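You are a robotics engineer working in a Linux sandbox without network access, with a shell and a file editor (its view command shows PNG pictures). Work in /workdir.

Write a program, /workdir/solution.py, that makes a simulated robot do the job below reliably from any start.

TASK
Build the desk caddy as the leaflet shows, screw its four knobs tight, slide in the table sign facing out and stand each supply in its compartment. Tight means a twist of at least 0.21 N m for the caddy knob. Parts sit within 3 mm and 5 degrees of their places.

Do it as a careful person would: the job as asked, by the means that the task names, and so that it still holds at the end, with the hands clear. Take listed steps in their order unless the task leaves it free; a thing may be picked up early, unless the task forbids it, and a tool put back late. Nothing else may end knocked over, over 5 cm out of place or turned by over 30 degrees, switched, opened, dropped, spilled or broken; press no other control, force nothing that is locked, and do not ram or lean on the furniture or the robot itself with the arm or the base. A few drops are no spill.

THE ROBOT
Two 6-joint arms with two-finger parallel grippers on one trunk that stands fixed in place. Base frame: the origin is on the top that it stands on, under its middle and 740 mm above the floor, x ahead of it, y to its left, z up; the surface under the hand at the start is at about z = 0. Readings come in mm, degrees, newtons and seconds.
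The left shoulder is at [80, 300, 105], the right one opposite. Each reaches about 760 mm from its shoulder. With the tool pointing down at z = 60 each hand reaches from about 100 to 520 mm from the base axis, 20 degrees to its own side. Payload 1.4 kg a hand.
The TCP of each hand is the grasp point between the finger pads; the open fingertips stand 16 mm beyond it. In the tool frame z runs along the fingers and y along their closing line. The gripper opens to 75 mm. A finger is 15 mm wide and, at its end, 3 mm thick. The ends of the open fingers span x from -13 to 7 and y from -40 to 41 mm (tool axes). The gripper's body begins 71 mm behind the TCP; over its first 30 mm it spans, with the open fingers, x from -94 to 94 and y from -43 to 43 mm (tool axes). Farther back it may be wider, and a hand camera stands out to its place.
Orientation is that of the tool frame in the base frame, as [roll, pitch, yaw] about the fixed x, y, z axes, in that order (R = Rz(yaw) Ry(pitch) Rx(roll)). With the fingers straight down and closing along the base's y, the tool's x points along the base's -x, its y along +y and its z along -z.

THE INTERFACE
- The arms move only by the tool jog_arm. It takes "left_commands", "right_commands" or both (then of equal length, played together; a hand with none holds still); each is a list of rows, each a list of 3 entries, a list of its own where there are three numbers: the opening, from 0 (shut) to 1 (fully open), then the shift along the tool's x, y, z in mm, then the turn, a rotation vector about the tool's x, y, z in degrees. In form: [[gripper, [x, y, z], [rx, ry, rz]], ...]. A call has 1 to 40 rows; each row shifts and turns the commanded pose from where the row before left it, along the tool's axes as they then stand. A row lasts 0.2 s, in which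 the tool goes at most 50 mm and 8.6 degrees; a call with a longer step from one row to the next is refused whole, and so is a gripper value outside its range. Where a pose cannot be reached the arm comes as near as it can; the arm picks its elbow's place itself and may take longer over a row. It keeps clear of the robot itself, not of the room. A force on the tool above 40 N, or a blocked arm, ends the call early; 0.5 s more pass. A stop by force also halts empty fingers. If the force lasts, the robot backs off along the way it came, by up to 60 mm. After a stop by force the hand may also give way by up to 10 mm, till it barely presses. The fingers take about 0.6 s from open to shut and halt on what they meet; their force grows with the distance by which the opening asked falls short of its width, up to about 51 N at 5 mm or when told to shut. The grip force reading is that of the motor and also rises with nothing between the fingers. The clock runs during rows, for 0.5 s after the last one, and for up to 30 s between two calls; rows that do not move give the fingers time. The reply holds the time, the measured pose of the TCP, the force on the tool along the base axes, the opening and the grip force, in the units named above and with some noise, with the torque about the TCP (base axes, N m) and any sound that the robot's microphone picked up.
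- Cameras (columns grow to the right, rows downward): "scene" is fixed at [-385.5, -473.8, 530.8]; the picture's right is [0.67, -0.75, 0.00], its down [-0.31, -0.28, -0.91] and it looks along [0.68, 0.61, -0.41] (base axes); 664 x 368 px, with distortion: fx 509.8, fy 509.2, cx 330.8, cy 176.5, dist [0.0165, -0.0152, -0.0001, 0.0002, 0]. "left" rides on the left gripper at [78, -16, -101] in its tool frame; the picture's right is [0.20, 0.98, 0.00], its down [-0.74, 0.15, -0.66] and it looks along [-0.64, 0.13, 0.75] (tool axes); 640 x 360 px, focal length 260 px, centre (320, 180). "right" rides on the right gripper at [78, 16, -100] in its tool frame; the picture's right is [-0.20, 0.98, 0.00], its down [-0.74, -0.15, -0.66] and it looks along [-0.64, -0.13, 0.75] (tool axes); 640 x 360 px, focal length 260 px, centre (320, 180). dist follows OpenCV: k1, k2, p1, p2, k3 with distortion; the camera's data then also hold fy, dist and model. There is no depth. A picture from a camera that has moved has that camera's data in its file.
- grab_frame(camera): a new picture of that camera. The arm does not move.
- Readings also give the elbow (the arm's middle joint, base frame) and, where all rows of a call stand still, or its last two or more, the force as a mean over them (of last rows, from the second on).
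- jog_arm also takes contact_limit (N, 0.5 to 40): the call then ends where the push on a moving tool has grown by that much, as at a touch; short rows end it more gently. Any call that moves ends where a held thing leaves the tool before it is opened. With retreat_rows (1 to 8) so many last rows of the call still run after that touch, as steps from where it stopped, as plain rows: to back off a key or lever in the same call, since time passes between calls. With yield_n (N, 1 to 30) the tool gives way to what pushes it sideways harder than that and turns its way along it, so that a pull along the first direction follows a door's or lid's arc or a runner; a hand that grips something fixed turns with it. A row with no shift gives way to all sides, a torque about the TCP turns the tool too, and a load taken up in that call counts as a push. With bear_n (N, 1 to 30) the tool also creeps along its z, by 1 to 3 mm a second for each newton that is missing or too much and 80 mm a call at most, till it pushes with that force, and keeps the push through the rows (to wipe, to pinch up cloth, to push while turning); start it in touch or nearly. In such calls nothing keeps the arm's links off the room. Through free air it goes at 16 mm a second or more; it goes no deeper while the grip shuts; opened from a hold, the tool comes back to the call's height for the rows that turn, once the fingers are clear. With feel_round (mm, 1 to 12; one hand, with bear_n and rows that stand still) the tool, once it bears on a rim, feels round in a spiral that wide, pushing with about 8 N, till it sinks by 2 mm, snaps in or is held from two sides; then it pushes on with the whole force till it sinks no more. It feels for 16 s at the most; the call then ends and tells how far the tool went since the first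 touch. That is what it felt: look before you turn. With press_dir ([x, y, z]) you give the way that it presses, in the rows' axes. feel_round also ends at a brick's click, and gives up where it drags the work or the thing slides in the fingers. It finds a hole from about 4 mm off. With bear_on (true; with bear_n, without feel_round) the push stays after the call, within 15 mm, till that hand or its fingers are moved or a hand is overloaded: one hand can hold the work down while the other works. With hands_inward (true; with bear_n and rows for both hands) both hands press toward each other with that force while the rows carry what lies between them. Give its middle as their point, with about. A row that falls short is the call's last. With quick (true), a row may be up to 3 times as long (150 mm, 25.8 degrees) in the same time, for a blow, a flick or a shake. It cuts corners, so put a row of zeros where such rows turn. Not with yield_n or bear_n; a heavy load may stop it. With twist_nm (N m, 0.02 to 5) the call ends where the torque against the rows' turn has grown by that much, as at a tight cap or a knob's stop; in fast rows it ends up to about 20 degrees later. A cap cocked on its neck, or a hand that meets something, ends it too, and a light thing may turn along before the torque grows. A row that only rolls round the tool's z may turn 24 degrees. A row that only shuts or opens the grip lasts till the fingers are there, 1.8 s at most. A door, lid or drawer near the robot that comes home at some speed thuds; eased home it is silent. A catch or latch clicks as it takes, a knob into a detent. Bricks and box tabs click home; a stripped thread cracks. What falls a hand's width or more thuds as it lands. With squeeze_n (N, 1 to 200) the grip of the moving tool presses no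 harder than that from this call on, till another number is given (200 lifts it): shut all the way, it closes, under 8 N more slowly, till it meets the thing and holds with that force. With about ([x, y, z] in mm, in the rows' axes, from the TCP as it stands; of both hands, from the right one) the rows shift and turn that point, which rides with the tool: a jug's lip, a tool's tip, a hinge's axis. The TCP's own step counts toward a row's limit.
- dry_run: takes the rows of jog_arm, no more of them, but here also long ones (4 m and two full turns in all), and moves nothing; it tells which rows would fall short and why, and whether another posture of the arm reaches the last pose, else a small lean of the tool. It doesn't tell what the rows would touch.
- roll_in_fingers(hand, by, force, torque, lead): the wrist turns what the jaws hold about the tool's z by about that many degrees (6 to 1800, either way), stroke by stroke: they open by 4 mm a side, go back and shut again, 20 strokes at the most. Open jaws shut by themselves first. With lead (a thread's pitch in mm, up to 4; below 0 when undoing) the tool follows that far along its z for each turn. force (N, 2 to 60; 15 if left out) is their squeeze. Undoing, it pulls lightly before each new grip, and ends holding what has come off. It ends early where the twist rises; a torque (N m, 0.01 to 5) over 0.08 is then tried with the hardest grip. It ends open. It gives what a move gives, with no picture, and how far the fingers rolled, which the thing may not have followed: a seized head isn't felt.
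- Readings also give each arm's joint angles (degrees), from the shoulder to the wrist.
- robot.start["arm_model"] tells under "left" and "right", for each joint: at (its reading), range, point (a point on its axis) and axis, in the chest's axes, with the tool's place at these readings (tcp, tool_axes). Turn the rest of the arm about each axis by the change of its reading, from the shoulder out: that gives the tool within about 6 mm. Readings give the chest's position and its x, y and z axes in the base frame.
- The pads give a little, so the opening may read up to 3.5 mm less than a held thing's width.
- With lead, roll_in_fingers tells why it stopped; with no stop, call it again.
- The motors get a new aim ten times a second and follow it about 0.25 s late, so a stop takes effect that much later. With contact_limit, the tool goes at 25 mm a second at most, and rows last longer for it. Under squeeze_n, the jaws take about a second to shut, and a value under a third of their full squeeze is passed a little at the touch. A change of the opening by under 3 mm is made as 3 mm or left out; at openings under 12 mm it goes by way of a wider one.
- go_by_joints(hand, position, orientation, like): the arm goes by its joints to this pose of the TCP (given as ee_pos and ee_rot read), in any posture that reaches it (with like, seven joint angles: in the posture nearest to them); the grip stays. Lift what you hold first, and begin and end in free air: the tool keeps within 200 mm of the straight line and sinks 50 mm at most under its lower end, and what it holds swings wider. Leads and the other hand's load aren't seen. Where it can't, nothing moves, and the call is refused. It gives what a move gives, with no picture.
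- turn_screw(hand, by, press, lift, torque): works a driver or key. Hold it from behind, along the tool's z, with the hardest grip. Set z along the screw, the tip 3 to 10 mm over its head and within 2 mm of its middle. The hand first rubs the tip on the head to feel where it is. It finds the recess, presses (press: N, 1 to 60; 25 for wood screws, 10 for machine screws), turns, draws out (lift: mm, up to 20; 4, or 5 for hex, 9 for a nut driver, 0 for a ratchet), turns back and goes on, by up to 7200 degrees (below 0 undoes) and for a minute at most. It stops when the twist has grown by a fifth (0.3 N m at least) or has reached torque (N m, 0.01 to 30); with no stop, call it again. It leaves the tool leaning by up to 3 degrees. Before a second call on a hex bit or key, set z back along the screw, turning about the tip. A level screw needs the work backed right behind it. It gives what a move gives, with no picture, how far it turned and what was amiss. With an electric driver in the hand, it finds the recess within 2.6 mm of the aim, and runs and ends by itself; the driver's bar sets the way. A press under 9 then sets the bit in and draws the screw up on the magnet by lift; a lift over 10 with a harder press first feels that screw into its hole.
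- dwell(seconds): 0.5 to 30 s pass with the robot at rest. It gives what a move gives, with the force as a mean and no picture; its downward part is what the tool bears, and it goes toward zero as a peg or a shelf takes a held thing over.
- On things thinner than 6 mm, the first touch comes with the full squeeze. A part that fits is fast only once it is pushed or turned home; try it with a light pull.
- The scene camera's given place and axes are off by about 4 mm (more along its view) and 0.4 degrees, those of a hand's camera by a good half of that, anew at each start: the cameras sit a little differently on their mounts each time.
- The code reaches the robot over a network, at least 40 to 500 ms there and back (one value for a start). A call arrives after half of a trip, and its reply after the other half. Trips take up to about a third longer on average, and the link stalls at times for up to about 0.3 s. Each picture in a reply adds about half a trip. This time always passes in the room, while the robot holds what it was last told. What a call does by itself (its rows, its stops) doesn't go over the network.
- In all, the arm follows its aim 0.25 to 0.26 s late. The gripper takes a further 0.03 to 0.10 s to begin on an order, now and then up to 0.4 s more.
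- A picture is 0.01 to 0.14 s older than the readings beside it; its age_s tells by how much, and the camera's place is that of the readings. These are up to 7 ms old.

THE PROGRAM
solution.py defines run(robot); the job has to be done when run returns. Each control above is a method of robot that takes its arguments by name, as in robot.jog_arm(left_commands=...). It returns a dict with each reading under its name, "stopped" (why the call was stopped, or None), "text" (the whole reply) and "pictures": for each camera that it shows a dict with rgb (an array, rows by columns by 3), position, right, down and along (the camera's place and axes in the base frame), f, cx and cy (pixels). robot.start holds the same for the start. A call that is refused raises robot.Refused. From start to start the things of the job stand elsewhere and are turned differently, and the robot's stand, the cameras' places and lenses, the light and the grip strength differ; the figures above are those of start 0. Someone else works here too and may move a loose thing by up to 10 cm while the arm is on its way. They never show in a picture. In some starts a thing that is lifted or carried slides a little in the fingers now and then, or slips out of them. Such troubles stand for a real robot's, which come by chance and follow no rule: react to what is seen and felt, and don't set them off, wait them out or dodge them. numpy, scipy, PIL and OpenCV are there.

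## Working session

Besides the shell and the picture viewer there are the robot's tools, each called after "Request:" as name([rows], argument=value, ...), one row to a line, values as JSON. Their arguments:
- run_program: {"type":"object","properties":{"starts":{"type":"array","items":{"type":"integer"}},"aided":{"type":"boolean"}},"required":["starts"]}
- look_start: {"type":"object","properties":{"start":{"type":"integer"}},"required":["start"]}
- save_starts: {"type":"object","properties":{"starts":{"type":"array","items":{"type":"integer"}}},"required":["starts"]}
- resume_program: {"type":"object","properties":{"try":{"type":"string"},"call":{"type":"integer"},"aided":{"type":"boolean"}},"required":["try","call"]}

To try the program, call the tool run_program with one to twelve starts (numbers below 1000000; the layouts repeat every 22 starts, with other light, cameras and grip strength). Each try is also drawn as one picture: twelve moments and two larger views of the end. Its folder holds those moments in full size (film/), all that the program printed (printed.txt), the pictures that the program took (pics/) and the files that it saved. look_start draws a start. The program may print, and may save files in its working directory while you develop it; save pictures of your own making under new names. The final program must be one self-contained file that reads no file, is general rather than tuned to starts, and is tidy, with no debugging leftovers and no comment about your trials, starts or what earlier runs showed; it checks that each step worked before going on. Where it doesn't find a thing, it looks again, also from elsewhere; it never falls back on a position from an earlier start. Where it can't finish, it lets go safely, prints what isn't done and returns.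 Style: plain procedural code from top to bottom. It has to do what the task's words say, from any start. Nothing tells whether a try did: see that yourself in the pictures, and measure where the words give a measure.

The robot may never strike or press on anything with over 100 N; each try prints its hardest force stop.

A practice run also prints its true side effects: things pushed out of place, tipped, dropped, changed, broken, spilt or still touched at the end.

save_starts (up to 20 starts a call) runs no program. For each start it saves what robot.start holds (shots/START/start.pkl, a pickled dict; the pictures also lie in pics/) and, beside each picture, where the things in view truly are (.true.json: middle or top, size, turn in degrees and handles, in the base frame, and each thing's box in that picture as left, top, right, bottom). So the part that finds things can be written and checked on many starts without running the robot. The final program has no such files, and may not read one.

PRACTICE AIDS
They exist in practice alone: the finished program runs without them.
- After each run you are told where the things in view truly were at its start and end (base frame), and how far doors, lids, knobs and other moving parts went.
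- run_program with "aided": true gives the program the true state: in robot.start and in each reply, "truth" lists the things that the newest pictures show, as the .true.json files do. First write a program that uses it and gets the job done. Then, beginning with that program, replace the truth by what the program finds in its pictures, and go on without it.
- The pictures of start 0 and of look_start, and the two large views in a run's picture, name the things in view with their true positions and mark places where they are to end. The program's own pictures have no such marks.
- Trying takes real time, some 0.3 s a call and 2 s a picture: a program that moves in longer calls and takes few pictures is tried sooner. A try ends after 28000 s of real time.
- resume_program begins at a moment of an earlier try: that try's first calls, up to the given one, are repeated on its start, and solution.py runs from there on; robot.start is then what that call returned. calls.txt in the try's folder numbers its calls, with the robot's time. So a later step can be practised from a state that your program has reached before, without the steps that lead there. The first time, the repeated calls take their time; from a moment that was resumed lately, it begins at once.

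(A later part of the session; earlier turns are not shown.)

```bash
cd /workdir && ls && wc -l src/*.py && diff -r src src_051 && echo same; cat tools/ed.py; cat tools/build.py
```

```text
dev
pics
runs
shots
solution.py
src
src_037
src_039
src_044
src_045
src_049
src_050
src_051
src_bak1
src_bak_032
start0
tools
v
   150 src/a_geometry.py
   104 src/b_models.py
   118 src/bb_kinds.py
   231 src/c_vision.py
   380 src/d_motion.py
   334 src/e_looking.py
    77 src/f_survey.py
   192 src/g_finding.py
   315 src/h_planning.py
   395 src/i_skills.py
   113 src/z_main.py
  2409 total
same
def sub(f,a,b):
    f='/workdir/src/'+f;s=open(f).read();assert s.count(a)==1,(f,s.count(a),a[:70]);open(f,'w').write(s.replace(a,b))
def cut(f,a,b,new):
    f='/workdir/src/'+f;s=open(f).read();i=s.index(a);j=s.index(b,i) if b else len(s);open(f,'w').write(s[:i]+new+s[j:])
A,B,K,C,D,L,F,G,P,S,M='a_geometry.py b_models.py bb_kinds.py c_vision.py d_motion.py e_looking.py f_survey.py g_finding.py h_planning.py i_skills.py z_main.py'.split()
import sys,glob,zlib,base64
# build.py [dev/exp.py [RUNDIR CALL]]  -> solution.py ; without arguments the clean final file
src=''.join(open(f).read() for f in sorted(glob.glob('/workdir/src/*.py')))
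if len(sys.argv)>1:
    src+='\n'+open('/workdir/dev/hooks.py').read()
    if len(sys.argv)>2:
        d=glob.glob(f'/workdir/runs/{sys.argv[2]}*')[0]
        src+=f"\nSTATE_CALL={sys.argv[3]}\nSTATE='{base64.b64encode(zlib.compress(open(f'{d}/ck_{sys.argv[3]}.pkl','rb').read())).decode()}'\n"
    else: src+='\nSTATE=None\n'
    src+=open(sys.argv[1]).read()
    src+='''
def run(robot):
    try: main(robot)
    except Exception: traceback.print_exc(file=__import__('sys').stdout)
    finally: finish()
'''
else:
    import re
    src=re.sub(r'(?m)^ *(note|checkpoint)\(.*\n','',src).rstrip()+'\n'
compile(src,'solution.py','exec');open('/workdir/solution.py','w').write(src);print(len(src.splitlines()),'lines')
```

```bash
cd /workdir && cat src/h_planning.py
```

```text
# ---------------------------------------------------------------- choosing hand, grasp and seat

EASY, HARDEST = 2.7, 14
WAY_IN, WAY_OUT, WAY_BACK, SHORT, LIFT, STROKE_STEP, PRESS = 20, 12, 28, 22, 15, 7.0, 17
CADDY_OUTLINE = np.array([(x, y, 8) for x in range(-70, 71, 20) for y in range(-70, 71, 20) if 70 in (abs(x), abs(y))], float)


def supposing(job, thing, **changes):
    """The job as it would be with the thing changed so, and that thing."""
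    moved = dict(thing, **changes)
    things = [moved if t is thing else t for t in job["things"]]
    return dict(job, things=things, caddy=things[0]), moved


def tilt_of(tools):
    return np.degrees(np.arccos(np.clip(-tools[..., Z, Z], -1, 1)))


def failures_near(job, hand, q, degrees):
    """For each row of postures, how many of the earlier mishaps were this near to one of them."""
    return sum((np.abs(q - failed).max(2).min(1) < degrees for failed in job["failed at"][hand]), np.zeros(len(q)))


def forget_failures(job):
    job["failed at"] = {hand: [] for hand in SIDE}


def strain(job, hand, tools, width, ignore=None):
    """For each row of tool poses, how near it comes to the joints' limits, to things and to earlier mishaps; infinite if too near."""
    q = joints_to_reach(job, hand, tools)
    room, gap, failures = joint_room(q).min(1), np.zeros(len(q)), failures_near(job, hand, q, 7)
    within = (room > 1) & (failures < 3)
    if within.any():
        gaps, heights = clearance(job, hand, q[within].reshape(-1, 6), width, ignore=ignore)
        gap[within] = np.minimum(gaps, 4 * heights).reshape(within.sum(), -1).min(1)
    chance = job["random"].uniform(0, min(job["troubles"], 4) / 2, len(q))
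    near_limits = 1.5 * ramp(room, 16, 3) + 2 * ramp(room, 4, 1)
    near_things = (1 + job["troubles"]) * ramp(gap, 7 + min(job["troubles"], 4), 0)
    return np.where(gap > 0, near_limits + near_things + tilt_of(tools[:, 0]) / 50 + 2 * failures + chance, np.inf)


def eased(job, hand, tools, drop=0, room=6):
    """These tool poses, pitched about a point this far under the fingers where a joint would have less than this room."""
    pivot = -(np.expand_dims(drop, -1) * tools[..., Z, :3])[..., None, :]
    options = tools[..., None, :, :] @ pose(pivot, spin(Y, np.array([0, 4, -4, 8, -8, 12, -12, 16, -16, 21, -21.0]))) @ pose(-pivot)
    best = np.minimum(joint_room(joints_to_reach(job, hand, options)), room).argmax(-1)
    return np.take_along_axis(options, best[..., None, None, None], -3)[..., 0, :, :]


def backed_off(job, hand, at, distance, drop=0):
    """Tool poses back from these along the fingers, and more upward where the camera hangs low under the hand."""
    upward = ramp(-at[..., Z, X], 0.55, 0.95)
    return eased(job, hand, at @ pose(-distance * np.stack([upward, 0 * upward, 1 - upward / 2], -1)), drop)


def drawn_up(job, hand, at, thing):
    """Tool poses after a thing is lifted off its place and drawn back; one from a rack is only pitched about its foot."""
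    return backed_off(job, hand, raised(at, LIFT), LIFT, at[..., Z, 3] * thing["rack"])


def strain_to_take(job, hand, thing, grasps):
    at = thing["pose"] @ grasps
    before = backed_off(job, hand, at, thing["standoff"])
    eyes = (before @ job["mount"][hand])[:, None, :3, 3]
    sight_lines = eyes + np.linspace(0.3, 1, 20)[:, None] * (apply(thing["pose"], thing["marks"][0]) - eyes)
    hidden = ramp(gap_to_things(dict(job, racks=[]), sight_lines, np.zeros(20), thing), 12, 0)
    tools = np.stack([at, before, backed_off(job, hand, at, SHORT + 5), drawn_up(job, hand, at, thing)], 1)
    lever = np.abs(grasps[:, Z, 3] - thing["marks"][0, Z]) * np.hypot(*thing["pose"][:2, Z])
    cost = strain(supposing(job, thing, margin=-3)[0], hand, tools, thing["thickness"] + WAY_IN)
    return cost + hidden + askew(thing, grasps) / 10 + lever / 15


def waiting_height(job, thing):
    """How high over its seat a thing is clear of all that is in the caddy."""
    return max(thing["entry"] + 20, job["caddy"]["model"]["bounds"][1][Z] + 10 - thing["seats"][0][Z, 3])


def strain_to_seat(job, hand, thing, seats, grasps):
    """The strain for each seat with each grasp; the camera should see much of the caddy from over the seat."""
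    tools, which = np.unique((seats[:, None] @ flattened(thing, grasps)).reshape(-1, 4, 4).round(5), axis=0, return_inverse=True)
    at, caddy = job["caddy"]["pose"] @ raised(tools, thing["release"]), job["caddy"]["pose"]
    over = raised(at, waiting_height(job, thing) - thing["release"])
    swung = [turned(raised(at, 25 * (n % 2)), angle) for n, angle in enumerate(thing["swing"] + thing["swing"][-1:])]
    cost = strain(job, hand, np.stack([at, over] + swung, 1), thing["thickness"] + WAY_OUT)
    cost += ramp(np.linalg.norm(at[:, :2, 3] - arm_root(hand)[:2], axis=1), 380, 560)
    seen = sight_of(over @ job["mount"][hand], open_view(job, hand, thing["thickness"]), apply(caddy, CADDY_OUTLINE)) > 0
    cost += 2 * ramp(seen.mean(1), 0.5, 0.15) + np.where((tilt_of(at) > thing["steepest"]) | (seen.mean(1) < 0.15), np.inf, 0)
    return cost[which].reshape(len(seats), -1)


def is_in(thing):
    return thing["state"] in ("started", "built")


def free_seats(job, thing):
    taken = [t["seat"][:3, 3] for t in job["things"] if is_in(t) and t["name"] == thing["name"]]
    return np.array([s for s in thing["seats"] if all(np.linalg.norm(s[:3, 3] - place) > 20 for place in taken)])


def way_to_take(job, hand, thing, grasps):
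    """The hand, the thing, those of the grasps by which it can take the thing, and their strain.

    The grasp in which a thing is held counts as the harder the more often it has failed.
    """
    if job["held"][hand]:
        return hand, thing, inv(thing["grip"])[None], np.full(1, 2.0 * thing["tries"])
    cost = strain_to_take(job, hand, thing, grasps)
    return hand, thing, grasps[np.isfinite(cost)], cost[np.isfinite(cost)]


def ways_to_take(job, things, grasps="grasps"):
    """The ways in which the hands can take one of the things, the easiest first; a thing that is held goes before all."""
    pairs = [(hand, held) for hand, held in job["held"].items() if held] or [(hand, t) for hand in job["hands"] for t in things]
    ways = [way_to_take(job, hand, thing, thing[grasps]) for hand, thing in pairs]
    return sorted([way for way in ways if len(way[3])], key=lambda way: way[3].min())


def best_way(job, ways):
    """The least strain with which a thing can be built in, and the hand, thing, grasp and seat for it."""
    best = (np.inf,)
    for hand, thing, grasps, taking in ways:
        if taking.min(initial=np.inf) < best[0]:
            seats = free_seats(job, thing)
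            cost = taking + strain_to_seat(job, hand, thing, seats, grasps)
            seat, grasp = np.unravel_index(cost.argmin(), cost.shape)
            if cost.min() < best[0]:
                best = (cost.min(), hand, thing, grasps[grasp], seats[seat])
    return best


def gap_on_table(job, points, ignore):
    """For each row of points near the table, the least gap to things, fixtures and whatever else lies about."""
    radii = np.zeros(points.shape[1])
    clutter = job["clutter"].query(points[..., :2])[0].min(1)
    return np.minimum.reduce([gap_to_things(job, points, radii, ignore), gap_to_fixtures(job, points, radii), clutter,
                              gap_to_balls(points, radii, COLUMN_BALLS[:, :3], COLUMN_BALLS[:, 3] + 25)])


def slide_path(start, goal):
    """Poses by which the caddy slides and turns from start to goal, both included."""
    shift, turn = (goal - start)[:3, 3], wrap(yaw_of(goal) - yaw_of(start))
    shares = np.linspace(0, 1, int(max(np.linalg.norm(shift) / 8, abs(turn) / 4)) + 2)
    return pose(shares[:, None] * shift) @ turned(start, shares * turn)


def best_handle(job, goal):
    """The least strain with which the caddy can be slid to the goal, and the hand, part and grasp for it."""
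    caddy, best = job["caddy"], (np.inf,)
    path = slide_path(caddy["pose"], goal)
    gaps = gap_on_table(job, apply(path, CADDY_OUTLINE), caddy)
    if gaps.min() < min(10, gaps[0] - 1):
        return best
    for hand in [hand for hand in job["hands"] if not job["held"][hand]]:
        for part in [t for t in job["things"] if t["state"] == "built" and len(t["handles"])]:
            grasps = part["seat"] @ part["handles"]
            along = path[::3] @ grasps[:, None]
            along = np.concatenate([along, (goal @ grasps)[:, None], raised(goal @ grasps, 50)[:, None]], 1)
            at = caddy["pose"] @ grasps
            cost = strain(job, hand, np.stack([at, backed_off(job, hand, at, part["standoff"])], 1), part["thickness"] + WAY_IN)
            cost += strain(job, hand, along, part["thickness"] + WAY_IN, caddy)
            if cost.min() < best[0]:
                best = (cost.min(), hand, part, grasps[cost.argmin()])
    return best


def best_slide(job, strain_there, limit, least=0.0):
    """The best new pose for the caddy if, with the trouble of getting there, it makes a strain less than the limit."""
    caddy, best = job["caddy"], None
    goals = shifted(caddy["pose"], 70, 35, range(-150, 151, 30 if limit < HARDEST / 2 else 15))
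    steps = offset(caddy["pose"], goals)
    trouble = 1 + np.linalg.norm(steps[:, :2], axis=1) / 50 + np.abs(steps[:, 5]) / 120
    for n in np.argsort(trouble)[1:]:
        if trouble[n] + least > limit:
            break
        handle = best_handle(job, goals[n])
        if np.isfinite(handle[0]):
            cost = trouble[n] + handle[0] / 3 + strain_there(supposing(job, caddy, pose=goals[n])[0])
            if cost < limit:
                limit, best = cost - 0.3, handle[1:] + (goals[n],)
    return limit, best


def strain_with_relay(job, things):
    """The least strain with which one of the things can be taken and, in another grasp if need be, built in."""
    for _, thing, _, taking in ways_to_take(job, things)[:1]:
        grasps = thing["grasps"]
        return taking.min() + best_way(job, [(hand, thing, grasps, np.zeros(len(grasps))) for hand in job["hands"]])[0]
    return np.inf


def free_spots(job, thing, count, lying=False):
    """Poses for the thing: in its rack, or on bare parts of the table, drawn by chance."""
    if thing["rack"]:
        return turned(levelled(thing["taken at"], thing["rest"]), [0, 180])
    places = job["random"].uniform([40, -750, 0], [400, 750, 0], (40 * count, 3))
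    places = places[gap_on_table(job, places[:, None] + [0, 0, 15], thing) > 55 + 30 * lying][:count]
    return pose(places, spin(Z, job["random"].uniform(0, 360, len(places)))) @ centred(thing, thing["rests"][lying])


def best_relay(job, ways, strain_there, limit, lying=False):
    """The best spot to put a thing on if, with the trouble of getting it there, that makes a strain less than the limit."""
    best = None
    for hand, thing, grasps, taking in [way for way in ways if job["held"][way[0]] or not way[1]["rack"]][:2]:
        spots = free_spots(job, thing, 300, lying)
        for spot in spots[np.argsort(np.linalg.norm((spots - job["caddy"]["pose"])[:, :2, 3], axis=1))[:150]]:
            there, moved = supposing(dict(job, held=dict.fromkeys(SIDE)), thing, pose=spot)
            bringing = 2 + taking * (not job["held"][hand]) + strain_to_take(there, hand, moved, flattened(thing, grasps))
            if bringing.min() + 0.5 < limit:
                cost = bringing.min() + strain_there(there, moved)
                if cost < limit:
                    limit, best = cost - 0.3, (hand, thing, grasps[bringing.argmin()], spot)
    return limit, best


def strain_to_go_on(job, thing):
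    return strain_with_relay(job, [thing])


def may_take(hand, q, width, room):
    """Whether these postures keep this far from the joints' limits and from the robot's own zones."""
    return (joint_room(q) > room) & (gap_to_zones(hand, q, width) > room / 2)


def best_stroke(job, knob):
    """The strain of the longest clockwise stroke round a knob on its stud, and the hand, knob and grasps along it."""
    grasps, strokes = turned(raised(knob["seat"] @ knob["grasps"][0], 1), np.arange(360, -360, -STROKE_STEP)), []
    tools = job["caddy"]["pose"] @ grasps
    for hand in job["hands"]:
        free = np.isfinite(strain(job, hand, np.stack([tools, raised(tools, knob["standoff"])], 1), knob["thickness"] + WAY_IN))
        for force, width, room in ((0, knob["thickness"] + WAY_BACK, 9), (PRESS, knob["thickness"], 4)):
            q = pressing(job, hand, tools, force)
            free &= may_take(hand, q, width, room) & (failures_near(job, hand, q[:, None], 12) == 0)
        strokes += [(50 / len(grasps[stretch]) + 0.4 * (hand != job["at work"]), hand, knob, grasps[stretch])
                    for stretch in ndimage.find_objects(ndimage.label(free)[0]) if len(grasps[stretch]) > 7]
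    return min(strokes, key=lambda stroke: stroke[0], default=(np.inf,))


def tightening_plans(job, knobs):
    """Plans toward tightening the first of the knobs, the best last."""
    limit, *stroke = best_stroke(job, knobs[0])
    slide = best_slide(job, lambda there: best_stroke(there, knobs[0])[0], min(limit, HARDEST), 2)[1] if limit > 5 else None
    return [(tighten, stroke), (slide_caddy, slide)]


def easier_plans(job, ways, limit):
    """Plans to slide the caddy or to stand a thing elsewhere after which it is built in with less strain, the best last."""
    def after_slide(there):
        return best_way(there, [way_to_take(there, *way[:3]) for way in ways[:2]])[0]

    def after_relay(there, moved):
        return best_way(there, ways_to_take(there, [moved]))[0]

    limit, slide = best_slide(job, after_slide, limit, ways[0][3].min())
    return [(slide_caddy, slide), (relay, best_relay(job, ways, after_relay, limit)[1])]


def clearing_plans(job, things):
    """Plans to get the caddy or a neighbour out of the way to one of the things, the best last."""
    def afterwards(there, *_):
        return strain_with_relay(there, things)

    neighbours = [t for t in standing_things(job)[1:] if t["name"] != things[0]["name"]
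                  and np.linalg.norm((t["pose"] - things[0]["pose"])[:2, 3]) < 160]
    limit, slide = best_slide(job, afterwards, min(afterwards(job), HARDEST) + job["troubles"], 3)
    return [(slide_caddy, slide), (relay, best_relay(job, ways_to_take(job, neighbours), afterwards, limit)[1])]


def building_plans(job, things):
    """Plans toward building in one of the things, the best last."""
    ways = ways_to_take(job, things)
    limit, *way = best_way(job, ways)
    note("direct", things[0]["name"], limit)
    return [(build, way)] + (easier_plans(job, ways, min(limit, HARDEST)) if ways and limit > EASY else [])


def turning_plans(job, things):
    """A plan to lay one of the things that lies on its side where it can be stood up."""
    ways = [way for way in ways_to_take(job, things, "overhand") if is_lying(way[1])]
    return [(relay, best_relay(job, ways, strain_to_go_on, HARDEST + 6, lying=True)[1])]


def thinning_plans(job, things):
    """A plan to stand what is nearest to the caddy or to the first of the things farther off."""
    def distance(thing):
        return min(np.linalg.norm(apply(t["pose"], middle)[:2] - thing["pose"][:2, 3]) - size
                   for t, middle, size in ((job["caddy"], np.zeros(3), 70), (things[0], things[0]["marks"][0], 0)))

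    neighbours = [t for t in standing_things(job)[1:] if t is not things[0] and distance(t) < 130]
    ways = sorted(ways_to_take(job, neighbours), key=lambda way: distance(way[1]))
    return [(relay, best_relay(job, ways, lambda _, moved: 0 if distance(moved) > 130 else np.inf, HARDEST + 6)[1])]


def choose(job, things):
    """What to do next toward building in one of these things: a function and its arguments.

    Any other thing that a hand holds or that lies on the base is stood on the table first.
    Where there is no plan, postures that failed are allowed again and the things are now and then looked for anew.
    """
    started = [t for t in things if t["state"] == "started"]
    on_base = [t for t in standing_things(job) if is_lying(t) and grounded(job, apply(t["pose"], t["marks"]))[:, Z].any()]
    strays = [way for way in ways_to_take(job, on_base) if all(way[1] is not t for t in things)]
    if strays:
        planners = [lambda *_: [(relay, best_relay(job, strays, strain_to_go_on, HARDEST)[1])]]
    else:
        planners = [tightening_plans] if started else [building_plans, clearing_plans, turning_plans]
    for planner in planners + [thinning_plans] * (job["troubles"] > 2):
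        for action, plan in reversed(planner(job, started or things)):
            if plan:
                note("choice", planner.__name__, action.__name__, plan[0], plan[1]["name"], *((tilt_of(plan[2]), plan[3][:3, 3], yaw_of(plan[3] @ inv(plan[1]["rest"]))) if len(plan) > 3 else [len(plan[2])]))
                return action, plan
    forget_failures(job)
    for thing in things:
        if thing["state"] == "loose" and job["troubles"] % 4 == 1:
            thing["state"] = "lost"
    raise RuntimeError(f"no hand can get on with the {things[0]['name']}")
```

```bash
cd /workdir && cat src/d_motion.py
```

```text
# ---------------------------------------------------------------- where the hands really are

def read_pose(reading, hand):
    return pose(reading[hand + "_ee_pos"], Rotation.from_euler("xyz", reading[hand + "_ee_rot"], degrees=True).as_matrix())


def motor_joints(job, hand):
    return joints_for(hand, read_pose(job["reading"], hand))


def arm_error(x):
    """How a real arm differs from its readings: the pose of its stand, its joints' offsets and a bend at its hand."""
    return pose(x[6:9], spin(X, x[11]) @ spin(Y, x[12])), x[:6], pose(R=spin(X, x[9]) @ spin(Y, x[10]))


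def true_pose(job, hand, q=None):
    """The fingers' real pose at these motor readings, or at the present ones."""
    stand, offsets, bend = job["error"][hand]
    return stand @ tool_at(hand, (motor_joints(job, hand) if q is None else q) + offsets) @ bend


def joints_to_reach(job, hand, T):
    """The motor readings at which the fingers really have the pose T."""
    stand, offsets, bend = job["error"][hand]
    return joints_for(hand, inv(stand) @ T @ inv(bend)) - offsets


def held_up(job, hand):
    """How far the hand is above its aim."""
    return (true_pose(job, hand) - true_pose(job, hand, job["aim"][hand]))[Z, 3]


def other(hand):
    return "left" if hand == "right" else "right"


# ---------------------------------------------------------------- keeping clear

FINGER_BALLS = np.array([(3, 1.5, 13, 3), (-5, 1.5, 7, 3), (4, 2.5, 2, 4), (-15, 2, 0, 4), (2, 3, -12, 6), (-12, 3, -12, 6),
                         (-24, 2, -12, 6), (0, 6, -28, 9), (-18, 5, -28, 9), (-37, 4, -28, 8), (0, 10, -47, 13),
                         (-26, 8, -47, 12), (-52, 6, -50, 12), (2, 13, -60, 14), (-34, 11, -62, 14),
                         (-62, 12, -59, 14), (-85, 14, -60, 14)])
BODY_BALLS = np.array([(x, y, -90, 24) for x in (-70, -38, -4) for y in (-20, 20)] + [(-44, 0, -125, 45), (40, 0, -112, 16)])
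LINK_RADII = np.array([20, 34, 40] + [44] * 9)
MAST_BALLS = np.array([(0, 0, 5, 52), (0, 0, 55, 38)] + [(-0.34 * (z - 60), 0, z, 28) for z in range(90, 620, 30)])
COLUMN_BALLS = np.array([(60, y, z, 38) for y in (-300, 300) for z in (15, 45, 75, 105)])
FINGER_ZONES = np.array([(-3, 0, 9, 8), (-10, -8, -20, 24)])
HAND_ZONES = np.array([(-48, 0, -92, 65), (-46, 0, -150, 48), (80, -19, -109, 18)])
FIXED_ZONES = np.array([(66, y, 36, 37) for y in (-375, -225, 225, 375)] + [(59, y, 72, 45) for y in (-300, 300)]
                       + [(-2, 0, 29, 53), (-7, 0, 50, 47)] + [(-0.34 * (z - 55), 0, z, 40 if 100 < z < 200 else 32) for z in range(90, 400, 35)])
SHOULDER_ZONES = np.array([(-13, 0, -12, 57)])
UPPER_ARM_ZONES = np.array([(9, 0, 35, 40), (0, 0, 89, 38), (-19, 0, 159, 52), (0, 0, 230, 36)])
PARKED = np.array([-15, -30, 85, 75, 90, 0.0])
LEAFLET_SLOPE, LEAFLET_HEIGHT, WRIST_OFF_AXIS = 0.4, 290, 65
NEAREST_LEAFLET, NEAREST_WALL = 400, 570
OVER_EVERYTHING, OVER_CLUTTER, BLOCKED = 145, 65, 100


def on_both_fingers(balls, width):
    return np.vstack([balls * [1, side, 1, 1] + [0, side * width / 2, 0, 0] for side in (1, -1)])


def arm_balls(job, hand, q, width):
    """Centres and radii of balls that cover the hand, and of balls that cover the arm's links."""
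    joints = arm_chain(hand, q)[0]
    local = np.vstack([on_both_fingers(FINGER_BALLS, width), BODY_BALLS, [*apply(job["mount"][hand], np.array([0, 0, -10])), 28]])
    links = joints[:1] + [a + (b - a) * k / count for a, b, count in zip(joints, joints[1:], (5, 5, 1)) for k in range(1, count + 1)]
    return (apply(true_pose(job, hand, q), local[:, :3]), local[:, 3]), (np.stack(links, -2), LINK_RADII)


def gap_to_thing(thing, centres, radii):
    """For each row of balls, the least gap to the thing."""
    model, local = thing["model"], apply(inv(thing["pose"]), centres.reshape(-1, 3)).T[:, None].copy()
    x, y, radius, bottom, top, _ = model["cylinders"].T[..., None]
    beyond_boxes = np.maximum(model["low"].T[..., None] - local, local - model["high"].T[..., None])
    beyond_cylinders = np.stack([np.hypot(local[X] - x, local[Y] - y) - radius, np.maximum(bottom - local[Z], local[Z] - top)])
    gaps = [np.sqrt(np.square(np.maximum(d, 0)).sum(0)) + np.minimum(d.max(0), 0) for d in (beyond_boxes, beyond_cylinders)]
    return (np.vstack(gaps).min(0).reshape(centres.shape[:-1]) - radii).min(-1)


def gap_to_balls(centres, radii, other_centres, other_radii):
    distance = np.sqrt(sum(np.square(centres[..., None, :, k] - other_centres[..., :, None, k]) for k in (X, Y, Z)))
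    return ((distance - np.reshape(other_radii, (-1, 1))).min(-2) - radii).min(-1)


def gap_to_zones(hand, q, width):
    """The gap by the robot's own rule, which keeps wide zones round its hand clear of those round its other parts."""
    own = np.vstack([on_both_fingers(FINGER_ZONES, width), HAND_ZONES * [1, SIDE[hand], 1, 1]])
    centres = apply(tool_at(hand, q), own[:, :3])
    elbow_room = 150.5 + 0.23 * q[..., 1] - q[..., 2]
    gaps = [3 * elbow_room, gap_to_balls(centres, own[:, 3], FIXED_ZONES[:, :3], FIXED_ZONES[:, 3])]
    for arm, angles in ((hand, q), (other(hand), PARKED)):
        shoulder = pose(arm_root(arm), spin(Z, -SIDE[arm] * angles[..., 0])) @ pose([SHOULDER_OUT, 0, 0])
        for frame, zones in ((shoulder, SHOULDER_ZONES), (shoulder @ pose(R=spin(Y, angles[..., 1])), UPPER_ARM_ZONES)):
            gaps.append(gap_to_balls(centres, own[:, 3], apply(frame, zones[:, :3]), zones[:, 3]))
    return np.min(gaps, 0)


def gap_to_room(job, centres, radii):
    """Clearance from the leaflets that lean at the far side of the table and from the walls."""
    x, y, z = np.moveaxis(centres, -1, 0)
    front, (right, left) = np.interp(y, *job["far edge"]), job["side edges"]
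    leaflet = np.maximum((front + LEAFLET_SLOPE * z - x) / np.hypot(1, LEAFLET_SLOPE), z - LEAFLET_HEIGHT)
    return (np.minimum.reduce([leaflet, job["back wall"] - x, left - y, y - right]) - radii).min(-1)


def gap_to_fixtures(job, centres, radii):
    """Clearance from the room and from the camera's mast."""
    return np.minimum(gap_to_room(job, centres, radii), gap_to_balls(centres, radii, MAST_BALLS[:, :3], MAST_BALLS[:, 3]))


def gap_to_things(job, centres, radii, ignore=None):
    """For each row of balls, the least gap to what stands on the table."""
    gap = np.full(len(centres), 999.0)
    for thing in standing_things(job) + job["racks"]:
        near = np.linalg.norm(centres - thing["pose"][:3, 3], axis=-1) - radii < 190
        rows, columns = near.any(1), near.any(0)
        if rows.any() and thing is not ignore:
            gap[rows] = np.minimum(gap[rows], gap_to_thing(thing, centres[rows][:, columns], radii[columns] + thing["margin"]))
    return gap


def clearance(job, hand, q, width, load=None, ignore=None):
    """For each row of q, the least gap from the arm and its load to anything else, and their least height."""
    (centres, radii), (links, link_radii) = arm_balls(job, hand, q, width)
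    if load:
        carried = apply(true_pose(job, hand, q) @ load["grip"], load["model"]["points"][::3])
        centres, radii = np.concatenate([centres, carried], -2), np.r_[radii, np.zeros(carried.shape[-2])]
    lowest = (centres[..., Z] - radii).min(-1)
    gaps = [gap_to_balls(centres, radii, COLUMN_BALLS[:, :3], COLUMN_BALLS[:, 3]),
            gap_to_balls(centres, radii, links[..., :5, :], 22), gap_to_zones(hand, q, width) + min(2 * job["troubles"] - 2, 6),
            ((links[..., -1, :] - arm_root(hand)) * spin(Z, -SIDE[hand] * q[..., 0])[..., X]).sum(-1) - WRIST_OFF_AXIS]
    centres, radii = np.concatenate([centres, links], -2), np.r_[radii, link_radii]
    gaps += [gap_to_fixtures(job, centres, radii), gap_to_things(job, centres, radii, ignore)]
    for their_centres, their_radii in arm_balls(job, other(hand), PARKED, 75):
        gaps.append(gap_to_balls(centres, radii, their_centres[::2], their_radii[::2] + 20 * (their_centres[::2, Z] > 200)))
    return np.nan_to_num([np.min(gaps, 0), lowest], nan=-999)


def standing_things(job):
    """What stands on the table by itself; parts that are built in belong to the caddy's shape."""
    return [t for t in job["things"] if t["state"] == "loose"]


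# ---------------------------------------------------------------- moving

FRICTION = np.array([0.2, 0.42, 0.47, 0.38, 0.35, 0.3])
DEGREES_PER_NM = np.array([0.72, 0.72, 0.72, 5.7, 5.7, 5.7])


def friction_at(q):
    """By how many degrees each joint trails its motor; at the shoulder that grows with the reach."""
    return FRICTION + [0, max(0.55 * np.sin(np.radians(q[1])), -0.25), 0, 0, 0, 0]


def pressing(job, hand, tools, force):
    """The aims with which the hand, held by a knob in these poses, presses down on the caddy with this force.

    It leans toward the caddy's middle, since the caddy turns easily while the load is on one corner.
    """
    q, point = joints_to_reach(job, hand, tools), 0.4 * tools[:, None] + 0.6 * job["caddy"]["pose"]
    point[..., Z, 3] = tools[:, None, Z, 3]
    nudged = true_pose(job, hand, q[:, None] + np.degrees(0.001) * np.eye(6)) @ inv(tools[:, None]) @ point
    return q + force * (point - nudged)[..., Z, 3] * DEGREES_PER_NM


def rows_through(job, hand, postures):
    poses, opening = tool_at(hand, postures), float(np.clip(job["opening"][hand] / 75, 0, 1))
    return [[opening, step[:3].tolist(), step[3:].tolist()] for step in map(offset, poses[:-1], poses[1:])]


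def motor_path(job, hand, path, haste=1):
    """What the motors are told so that the joints follow this path: each is kept ahead by its friction."""
    aim, lead = job["aim"][hand], job["lead"][hand]
    sent = [aim + lead]
    for q in path:
        aim, lead = q, np.clip(lead + 10 * (q - aim), -friction_at(q), friction_at(q))
        sent.extend(joint_path(hand, sent[-1], aim + lead, 49 * haste, 8.4 * haste))
    return sent, aim, lead


def drive(job, hand, path, rest=1, **options):
    """Leads the arm through these joint angles and lets it come to rest.

    Returns whether a twist that was asked for ended the move; any other stop is a mishap.
    """
    sent, aim, lead = motor_path(job, hand, path, 3 if "quick" in options else 1)
    rows = rows_through(job, hand, sent + sent[-1:] * rest)
    for first in range(0, len(rows), 40):
        job["reading"] = job["robot"].jog_arm(**{hand + "_commands": rows[first:first + 40]}, **options)
        stop = job["reading"]["stopped"] or "out of reach" in job["reading"]["text"] and "a pose is out of reach"
        if stop:
            job["aim"][hand], job["lead"][hand], job["aim known"][hand] = motor_joints(job, hand), np.zeros(6), False
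            if "twist_nm" in options and ("twist" in stop or "torque" in stop):
                return True
            raise RuntimeError(stop.split(";")[0])
    job["aim"][hand], job["lead"][hand] = aim, lead
    return False


def renew_aim(job, hand):
    """Tells the motors outright where to be: at the start and after a stop their aim is known only roughly."""
    q = np.clip(job["aim"][hand], LOWEST, HIGHEST)
    T = tool_at(hand, q)
    job["reading"] = job["robot"].go_by_joints(hand=hand, position=T[:3, 3].tolist(), like=np.insert(q, 2, 0).tolist(),
                                               orientation=Rotation.from_matrix(T[:3, :3]).as_euler("xyz", degrees=True).tolist())
    job["aim"][hand], job["lead"][hand], job["aim known"][hand] = q, np.zeros(6), True


def would_follow(job, hand, path):
    """Asks the robot whether the arm would follow this path, without meeting the robot itself."""
    sent = np.array(motor_path(job, hand, path)[0])
    postures = sent[np.linspace(0, len(sent) - 1, min(len(sent), 41)).round().astype(int)]
    return "fall short" not in job["robot"].dry_run(**{hand + "_commands": rows_through(job, hand, postures)})["text"]


def joint_path(hand, start, end, mm=42, degrees=7.5):
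    """Joint angles from start to end, in even steps no longer than given."""
    fine = tool_at(hand, np.linspace(start, end, 13))
    steps = offset(fine[:-1], fine[1:]) * 12
    count = max(np.linalg.norm(steps[:, :3], axis=1).max() / mm, np.linalg.norm(steps[:, 3:], axis=1).max() / degrees)
    return np.linspace(start, end, int(count) + 2)[1:]


def straight_path(job, hand, start, end, mm=30, degrees=6):
    """Motor angles that lead the fingers straight from one real pose to another."""
    step = offset(start, end)
    count = int(max(np.linalg.norm(step[:3]) / mm, np.linalg.norm(step[3:]) / degrees)) + 1
    return joints_to_reach(job, hand, between(start, end, count))


def move_straight(job, hand, goal, mm=30, degrees=6, **options):
    path = straight_path(job, hand, true_pose(job, hand, job["aim"][hand]), goal, mm, degrees)
    if joint_room(path).min() < -7:
        raise RuntimeError("a pose is out of reach")
    drive(job, hand, np.clip(path, LOWEST + 0.5, HIGHEST - 0.5), **options)


def lifted(hand, q, height, inward):
    """A posture with the wrist higher and nearer to the arm's root; the hand tilts outward as far as it has to."""
    T = tool_at(hand, q)
    wrist = apply(T, WRIST_IN_TOOL)
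    out = (wrist - arm_root(hand)) * [1, 1, 0]
    reach = np.linalg.norm(out)
    goal = wrist + [0, 0, height] - out / reach * min(inward, reach - 170)
    for tilt in range(0, 70, 5):
        R = Rotation.from_rotvec(np.cross(out / reach, [0, 0, 1]) * tilt, degrees=True).as_matrix() @ T[:3, :3]
        higher = joints_for(hand, pose(goal - R @ WRIST_IN_TOOL, R))
        if joint_room(higher) > min(3.0, joint_room(q)):
            return higher
    return q


def path_through(hand, stops, *steps):
    return np.vstack([joint_path(hand, a, b, *steps) for a, b in zip(stops, stops[1:])])


def risk_of(job, hand, stops):
    """How much room the way through these postures lacks: 0 if it is wide and high, under 1 if it is wide.

    From BLOCKED on it may not be taken. Near its ends no more room is asked for than the ends have.
    """
    fine = np.vstack([stops[0], path_through(hand, stops, 15, 5)])
    places, width = tool_at(hand, fine)[:, :3, 3], max(job["opening"][hand], job["reading"][hand + "_gripper_width"])
    from_ends = np.linalg.norm(places[:, None] - places[[0, -1]], axis=2)
    gaps, heights = clearance(job, hand, fine, width, job["held"][hand])

    def lack(room, wanted, less, growth):
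        return np.maximum(np.minimum(wanted, (room[[0, -1]] - less + growth * from_ends).min(1)) - room, 0)

    missing, narrow = lack(gaps, 6, 2, 0.1) + lack(heights, job["floor"], 4, 0.4), lack(gaps, 22, 2, 0.1)
    return (missing.any() * BLOCKED + 4 * (missing.max() + missing.mean()) + narrow.any() + narrow.max() + narrow.mean()
            + lack(heights, OVER_EVERYTHING, 4, 0.4).any() / 2)


def eased_way(job, hand, stops):
    """The risk and the stops of a way with more room, found by shifting those between its ends by chance."""
    stops = np.array([stops[0]] + [(a * (2 - k) + b * k) / 2 for a, b in zip(stops, stops[1:]) for k in (1, 2)])
    risk = risk_of(job, hand, stops)
    for spread in [4, 9, 20] * 45:
        first, last = np.sort(job["random"].integers(1, len(stops) - 1, 2))
        other_stops, shift = stops.copy(), job["random"].normal(0, spread, 6) * (job["random"].random(6) < 0.5)
        other_stops[first:last + 1] = np.clip(stops[first:last + 1] + shift, LOWEST + 3, HIGHEST - 3)
        other_risk = risk_of(job, hand, other_stops)
        if other_risk < risk:
            risk, stops = other_risk, other_stops
        if risk < 1:
            break
    return risk, stops


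def free_ways(job, hand, start, end):
    """Stops for ways between two postures that keep clear of everything, those with the most room first."""
    ways = []
    for height, inward in ((0, 0), (40, 0), (80, 0), (130, 0), (80, 100), (180, 60), (130, 200), (40, -70), (130, -70), (220, 300)):
        stops = [start, lifted(hand, start, height, inward), lifted(hand, end, height, inward), end] if height else [start, end]
        ways.append((risk_of(job, hand, stops), stops))
        if ways[-1][0] == 0:
            yield stops
    ways.sort(key=lambda way: way[0])
    yield from [stops for risk, stops in ways if 0 < risk < 1]
    for risk, stops in (eased_way(job, hand, stops) for risk, stops in [way for way in ways if way[0] >= 1][:3]):
        note("eased way", risk)
        if risk < BLOCKED:
            yield stops


def travel_if_free(job, hand, q):
    """Takes the arm through free air to this posture, with the other one parked; tells whether there was a way."""
    if not job["aim known"][hand]:
        renew_aim(job, hand)
    for stops in free_ways(job, hand, job["aim"][hand], q):
        path = path_through(hand, stops)
        if job["at work"] == other(hand):
            park(job, other(hand))
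        if would_follow(job, hand, path):
            job["at work"] = hand
            drive(job, hand, path)
            return True
    return False


def travel(job, hand, q):
    if not travel_if_free(job, hand, q):
        job["failed at"][hand].append(q)
        raise RuntimeError("there is no free way")


def set_opening(job, hand, width, **options):
    job["opening"][hand] = width
    drive(job, hand, [], **options)


def park(job, hand):
    travel(job, hand, PARKED)
    job["at work"] = None


def usual_lag(lags):
    return np.mean([lag for lag, _ in lags[-4:]], 0)


def approach(job, hand, goal, lags, back):
    """Backs off and comes to the goal with every joint under way in the direction that it will keep.

    The joints then end with much the same lag behind the aim each time; lags collects it.
    """
    q = joints_to_reach(job, hand, goal)
    run_up = joints_to_reach(job, hand, pose(back) @ goal) - q
    sense = lags[0][1] if lags else np.where(run_up < 0, -1, 1)
    q = q + (usual_lag(lags) if lags else 0)
    aways = q + sense * np.maximum(np.outer([1, 0.6, 0.3], np.abs(run_up)), 0.7)
    away = aways[np.minimum(joint_room(aways), 0).argmax()]
    if not min(joint_room(q), joint_room(away)) > -1:
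        raise RuntimeError("a pose is out of reach")
    drive(job, hand, np.vstack([joint_path(hand, job["aim"][hand], away, 25, 5), [away], joint_path(hand, away, q, 3, 0.8)]))
    lags.append((job["aim"][hand] - motor_joints(job, hand), sense))
    note("lag", lags[-1][0] * -sense, (true_pose(job, hand, q) - true_pose(job, hand))[:3, 3])
    if np.linalg.norm((true_pose(job, hand, q) - true_pose(job, hand))[:3, 3]) > 14:
        raise RuntimeError("something is in the hand's way")


def settle(job, hand, goal, allowed):
    """Corrects the aim a little till the fingers are this near to the goal; tells whether they came near."""
    for _ in range(5):
        miss = np.abs(offset(goal, true_pose(job, hand)))
        note("settle", offset(goal, true_pose(job, hand)))
        if (miss < allowed).all() or held_up(job, hand) > 7 or not is_near(goal, true_pose(job, hand, job["aim"][hand]), 14):
            break
        move = joints_to_reach(job, hand, goal) - motor_joints(job, hand)
        drive(job, hand, joint_path(hand, job["aim"][hand], job["aim"][hand] + move * (np.abs(move) > 0.08), 4, 3))
    return (np.abs(offset(goal, true_pose(job, hand))) < 2 * np.array(allowed)).all()


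def carry_on(job, hand, shift, mm=8, **options):
    """Moves the aim straight on by this shift in the room's axes."""
    start = true_pose(job, hand, job["aim"][hand])
    move_straight(job, hand, pose(shift) @ start, mm, **options)
```

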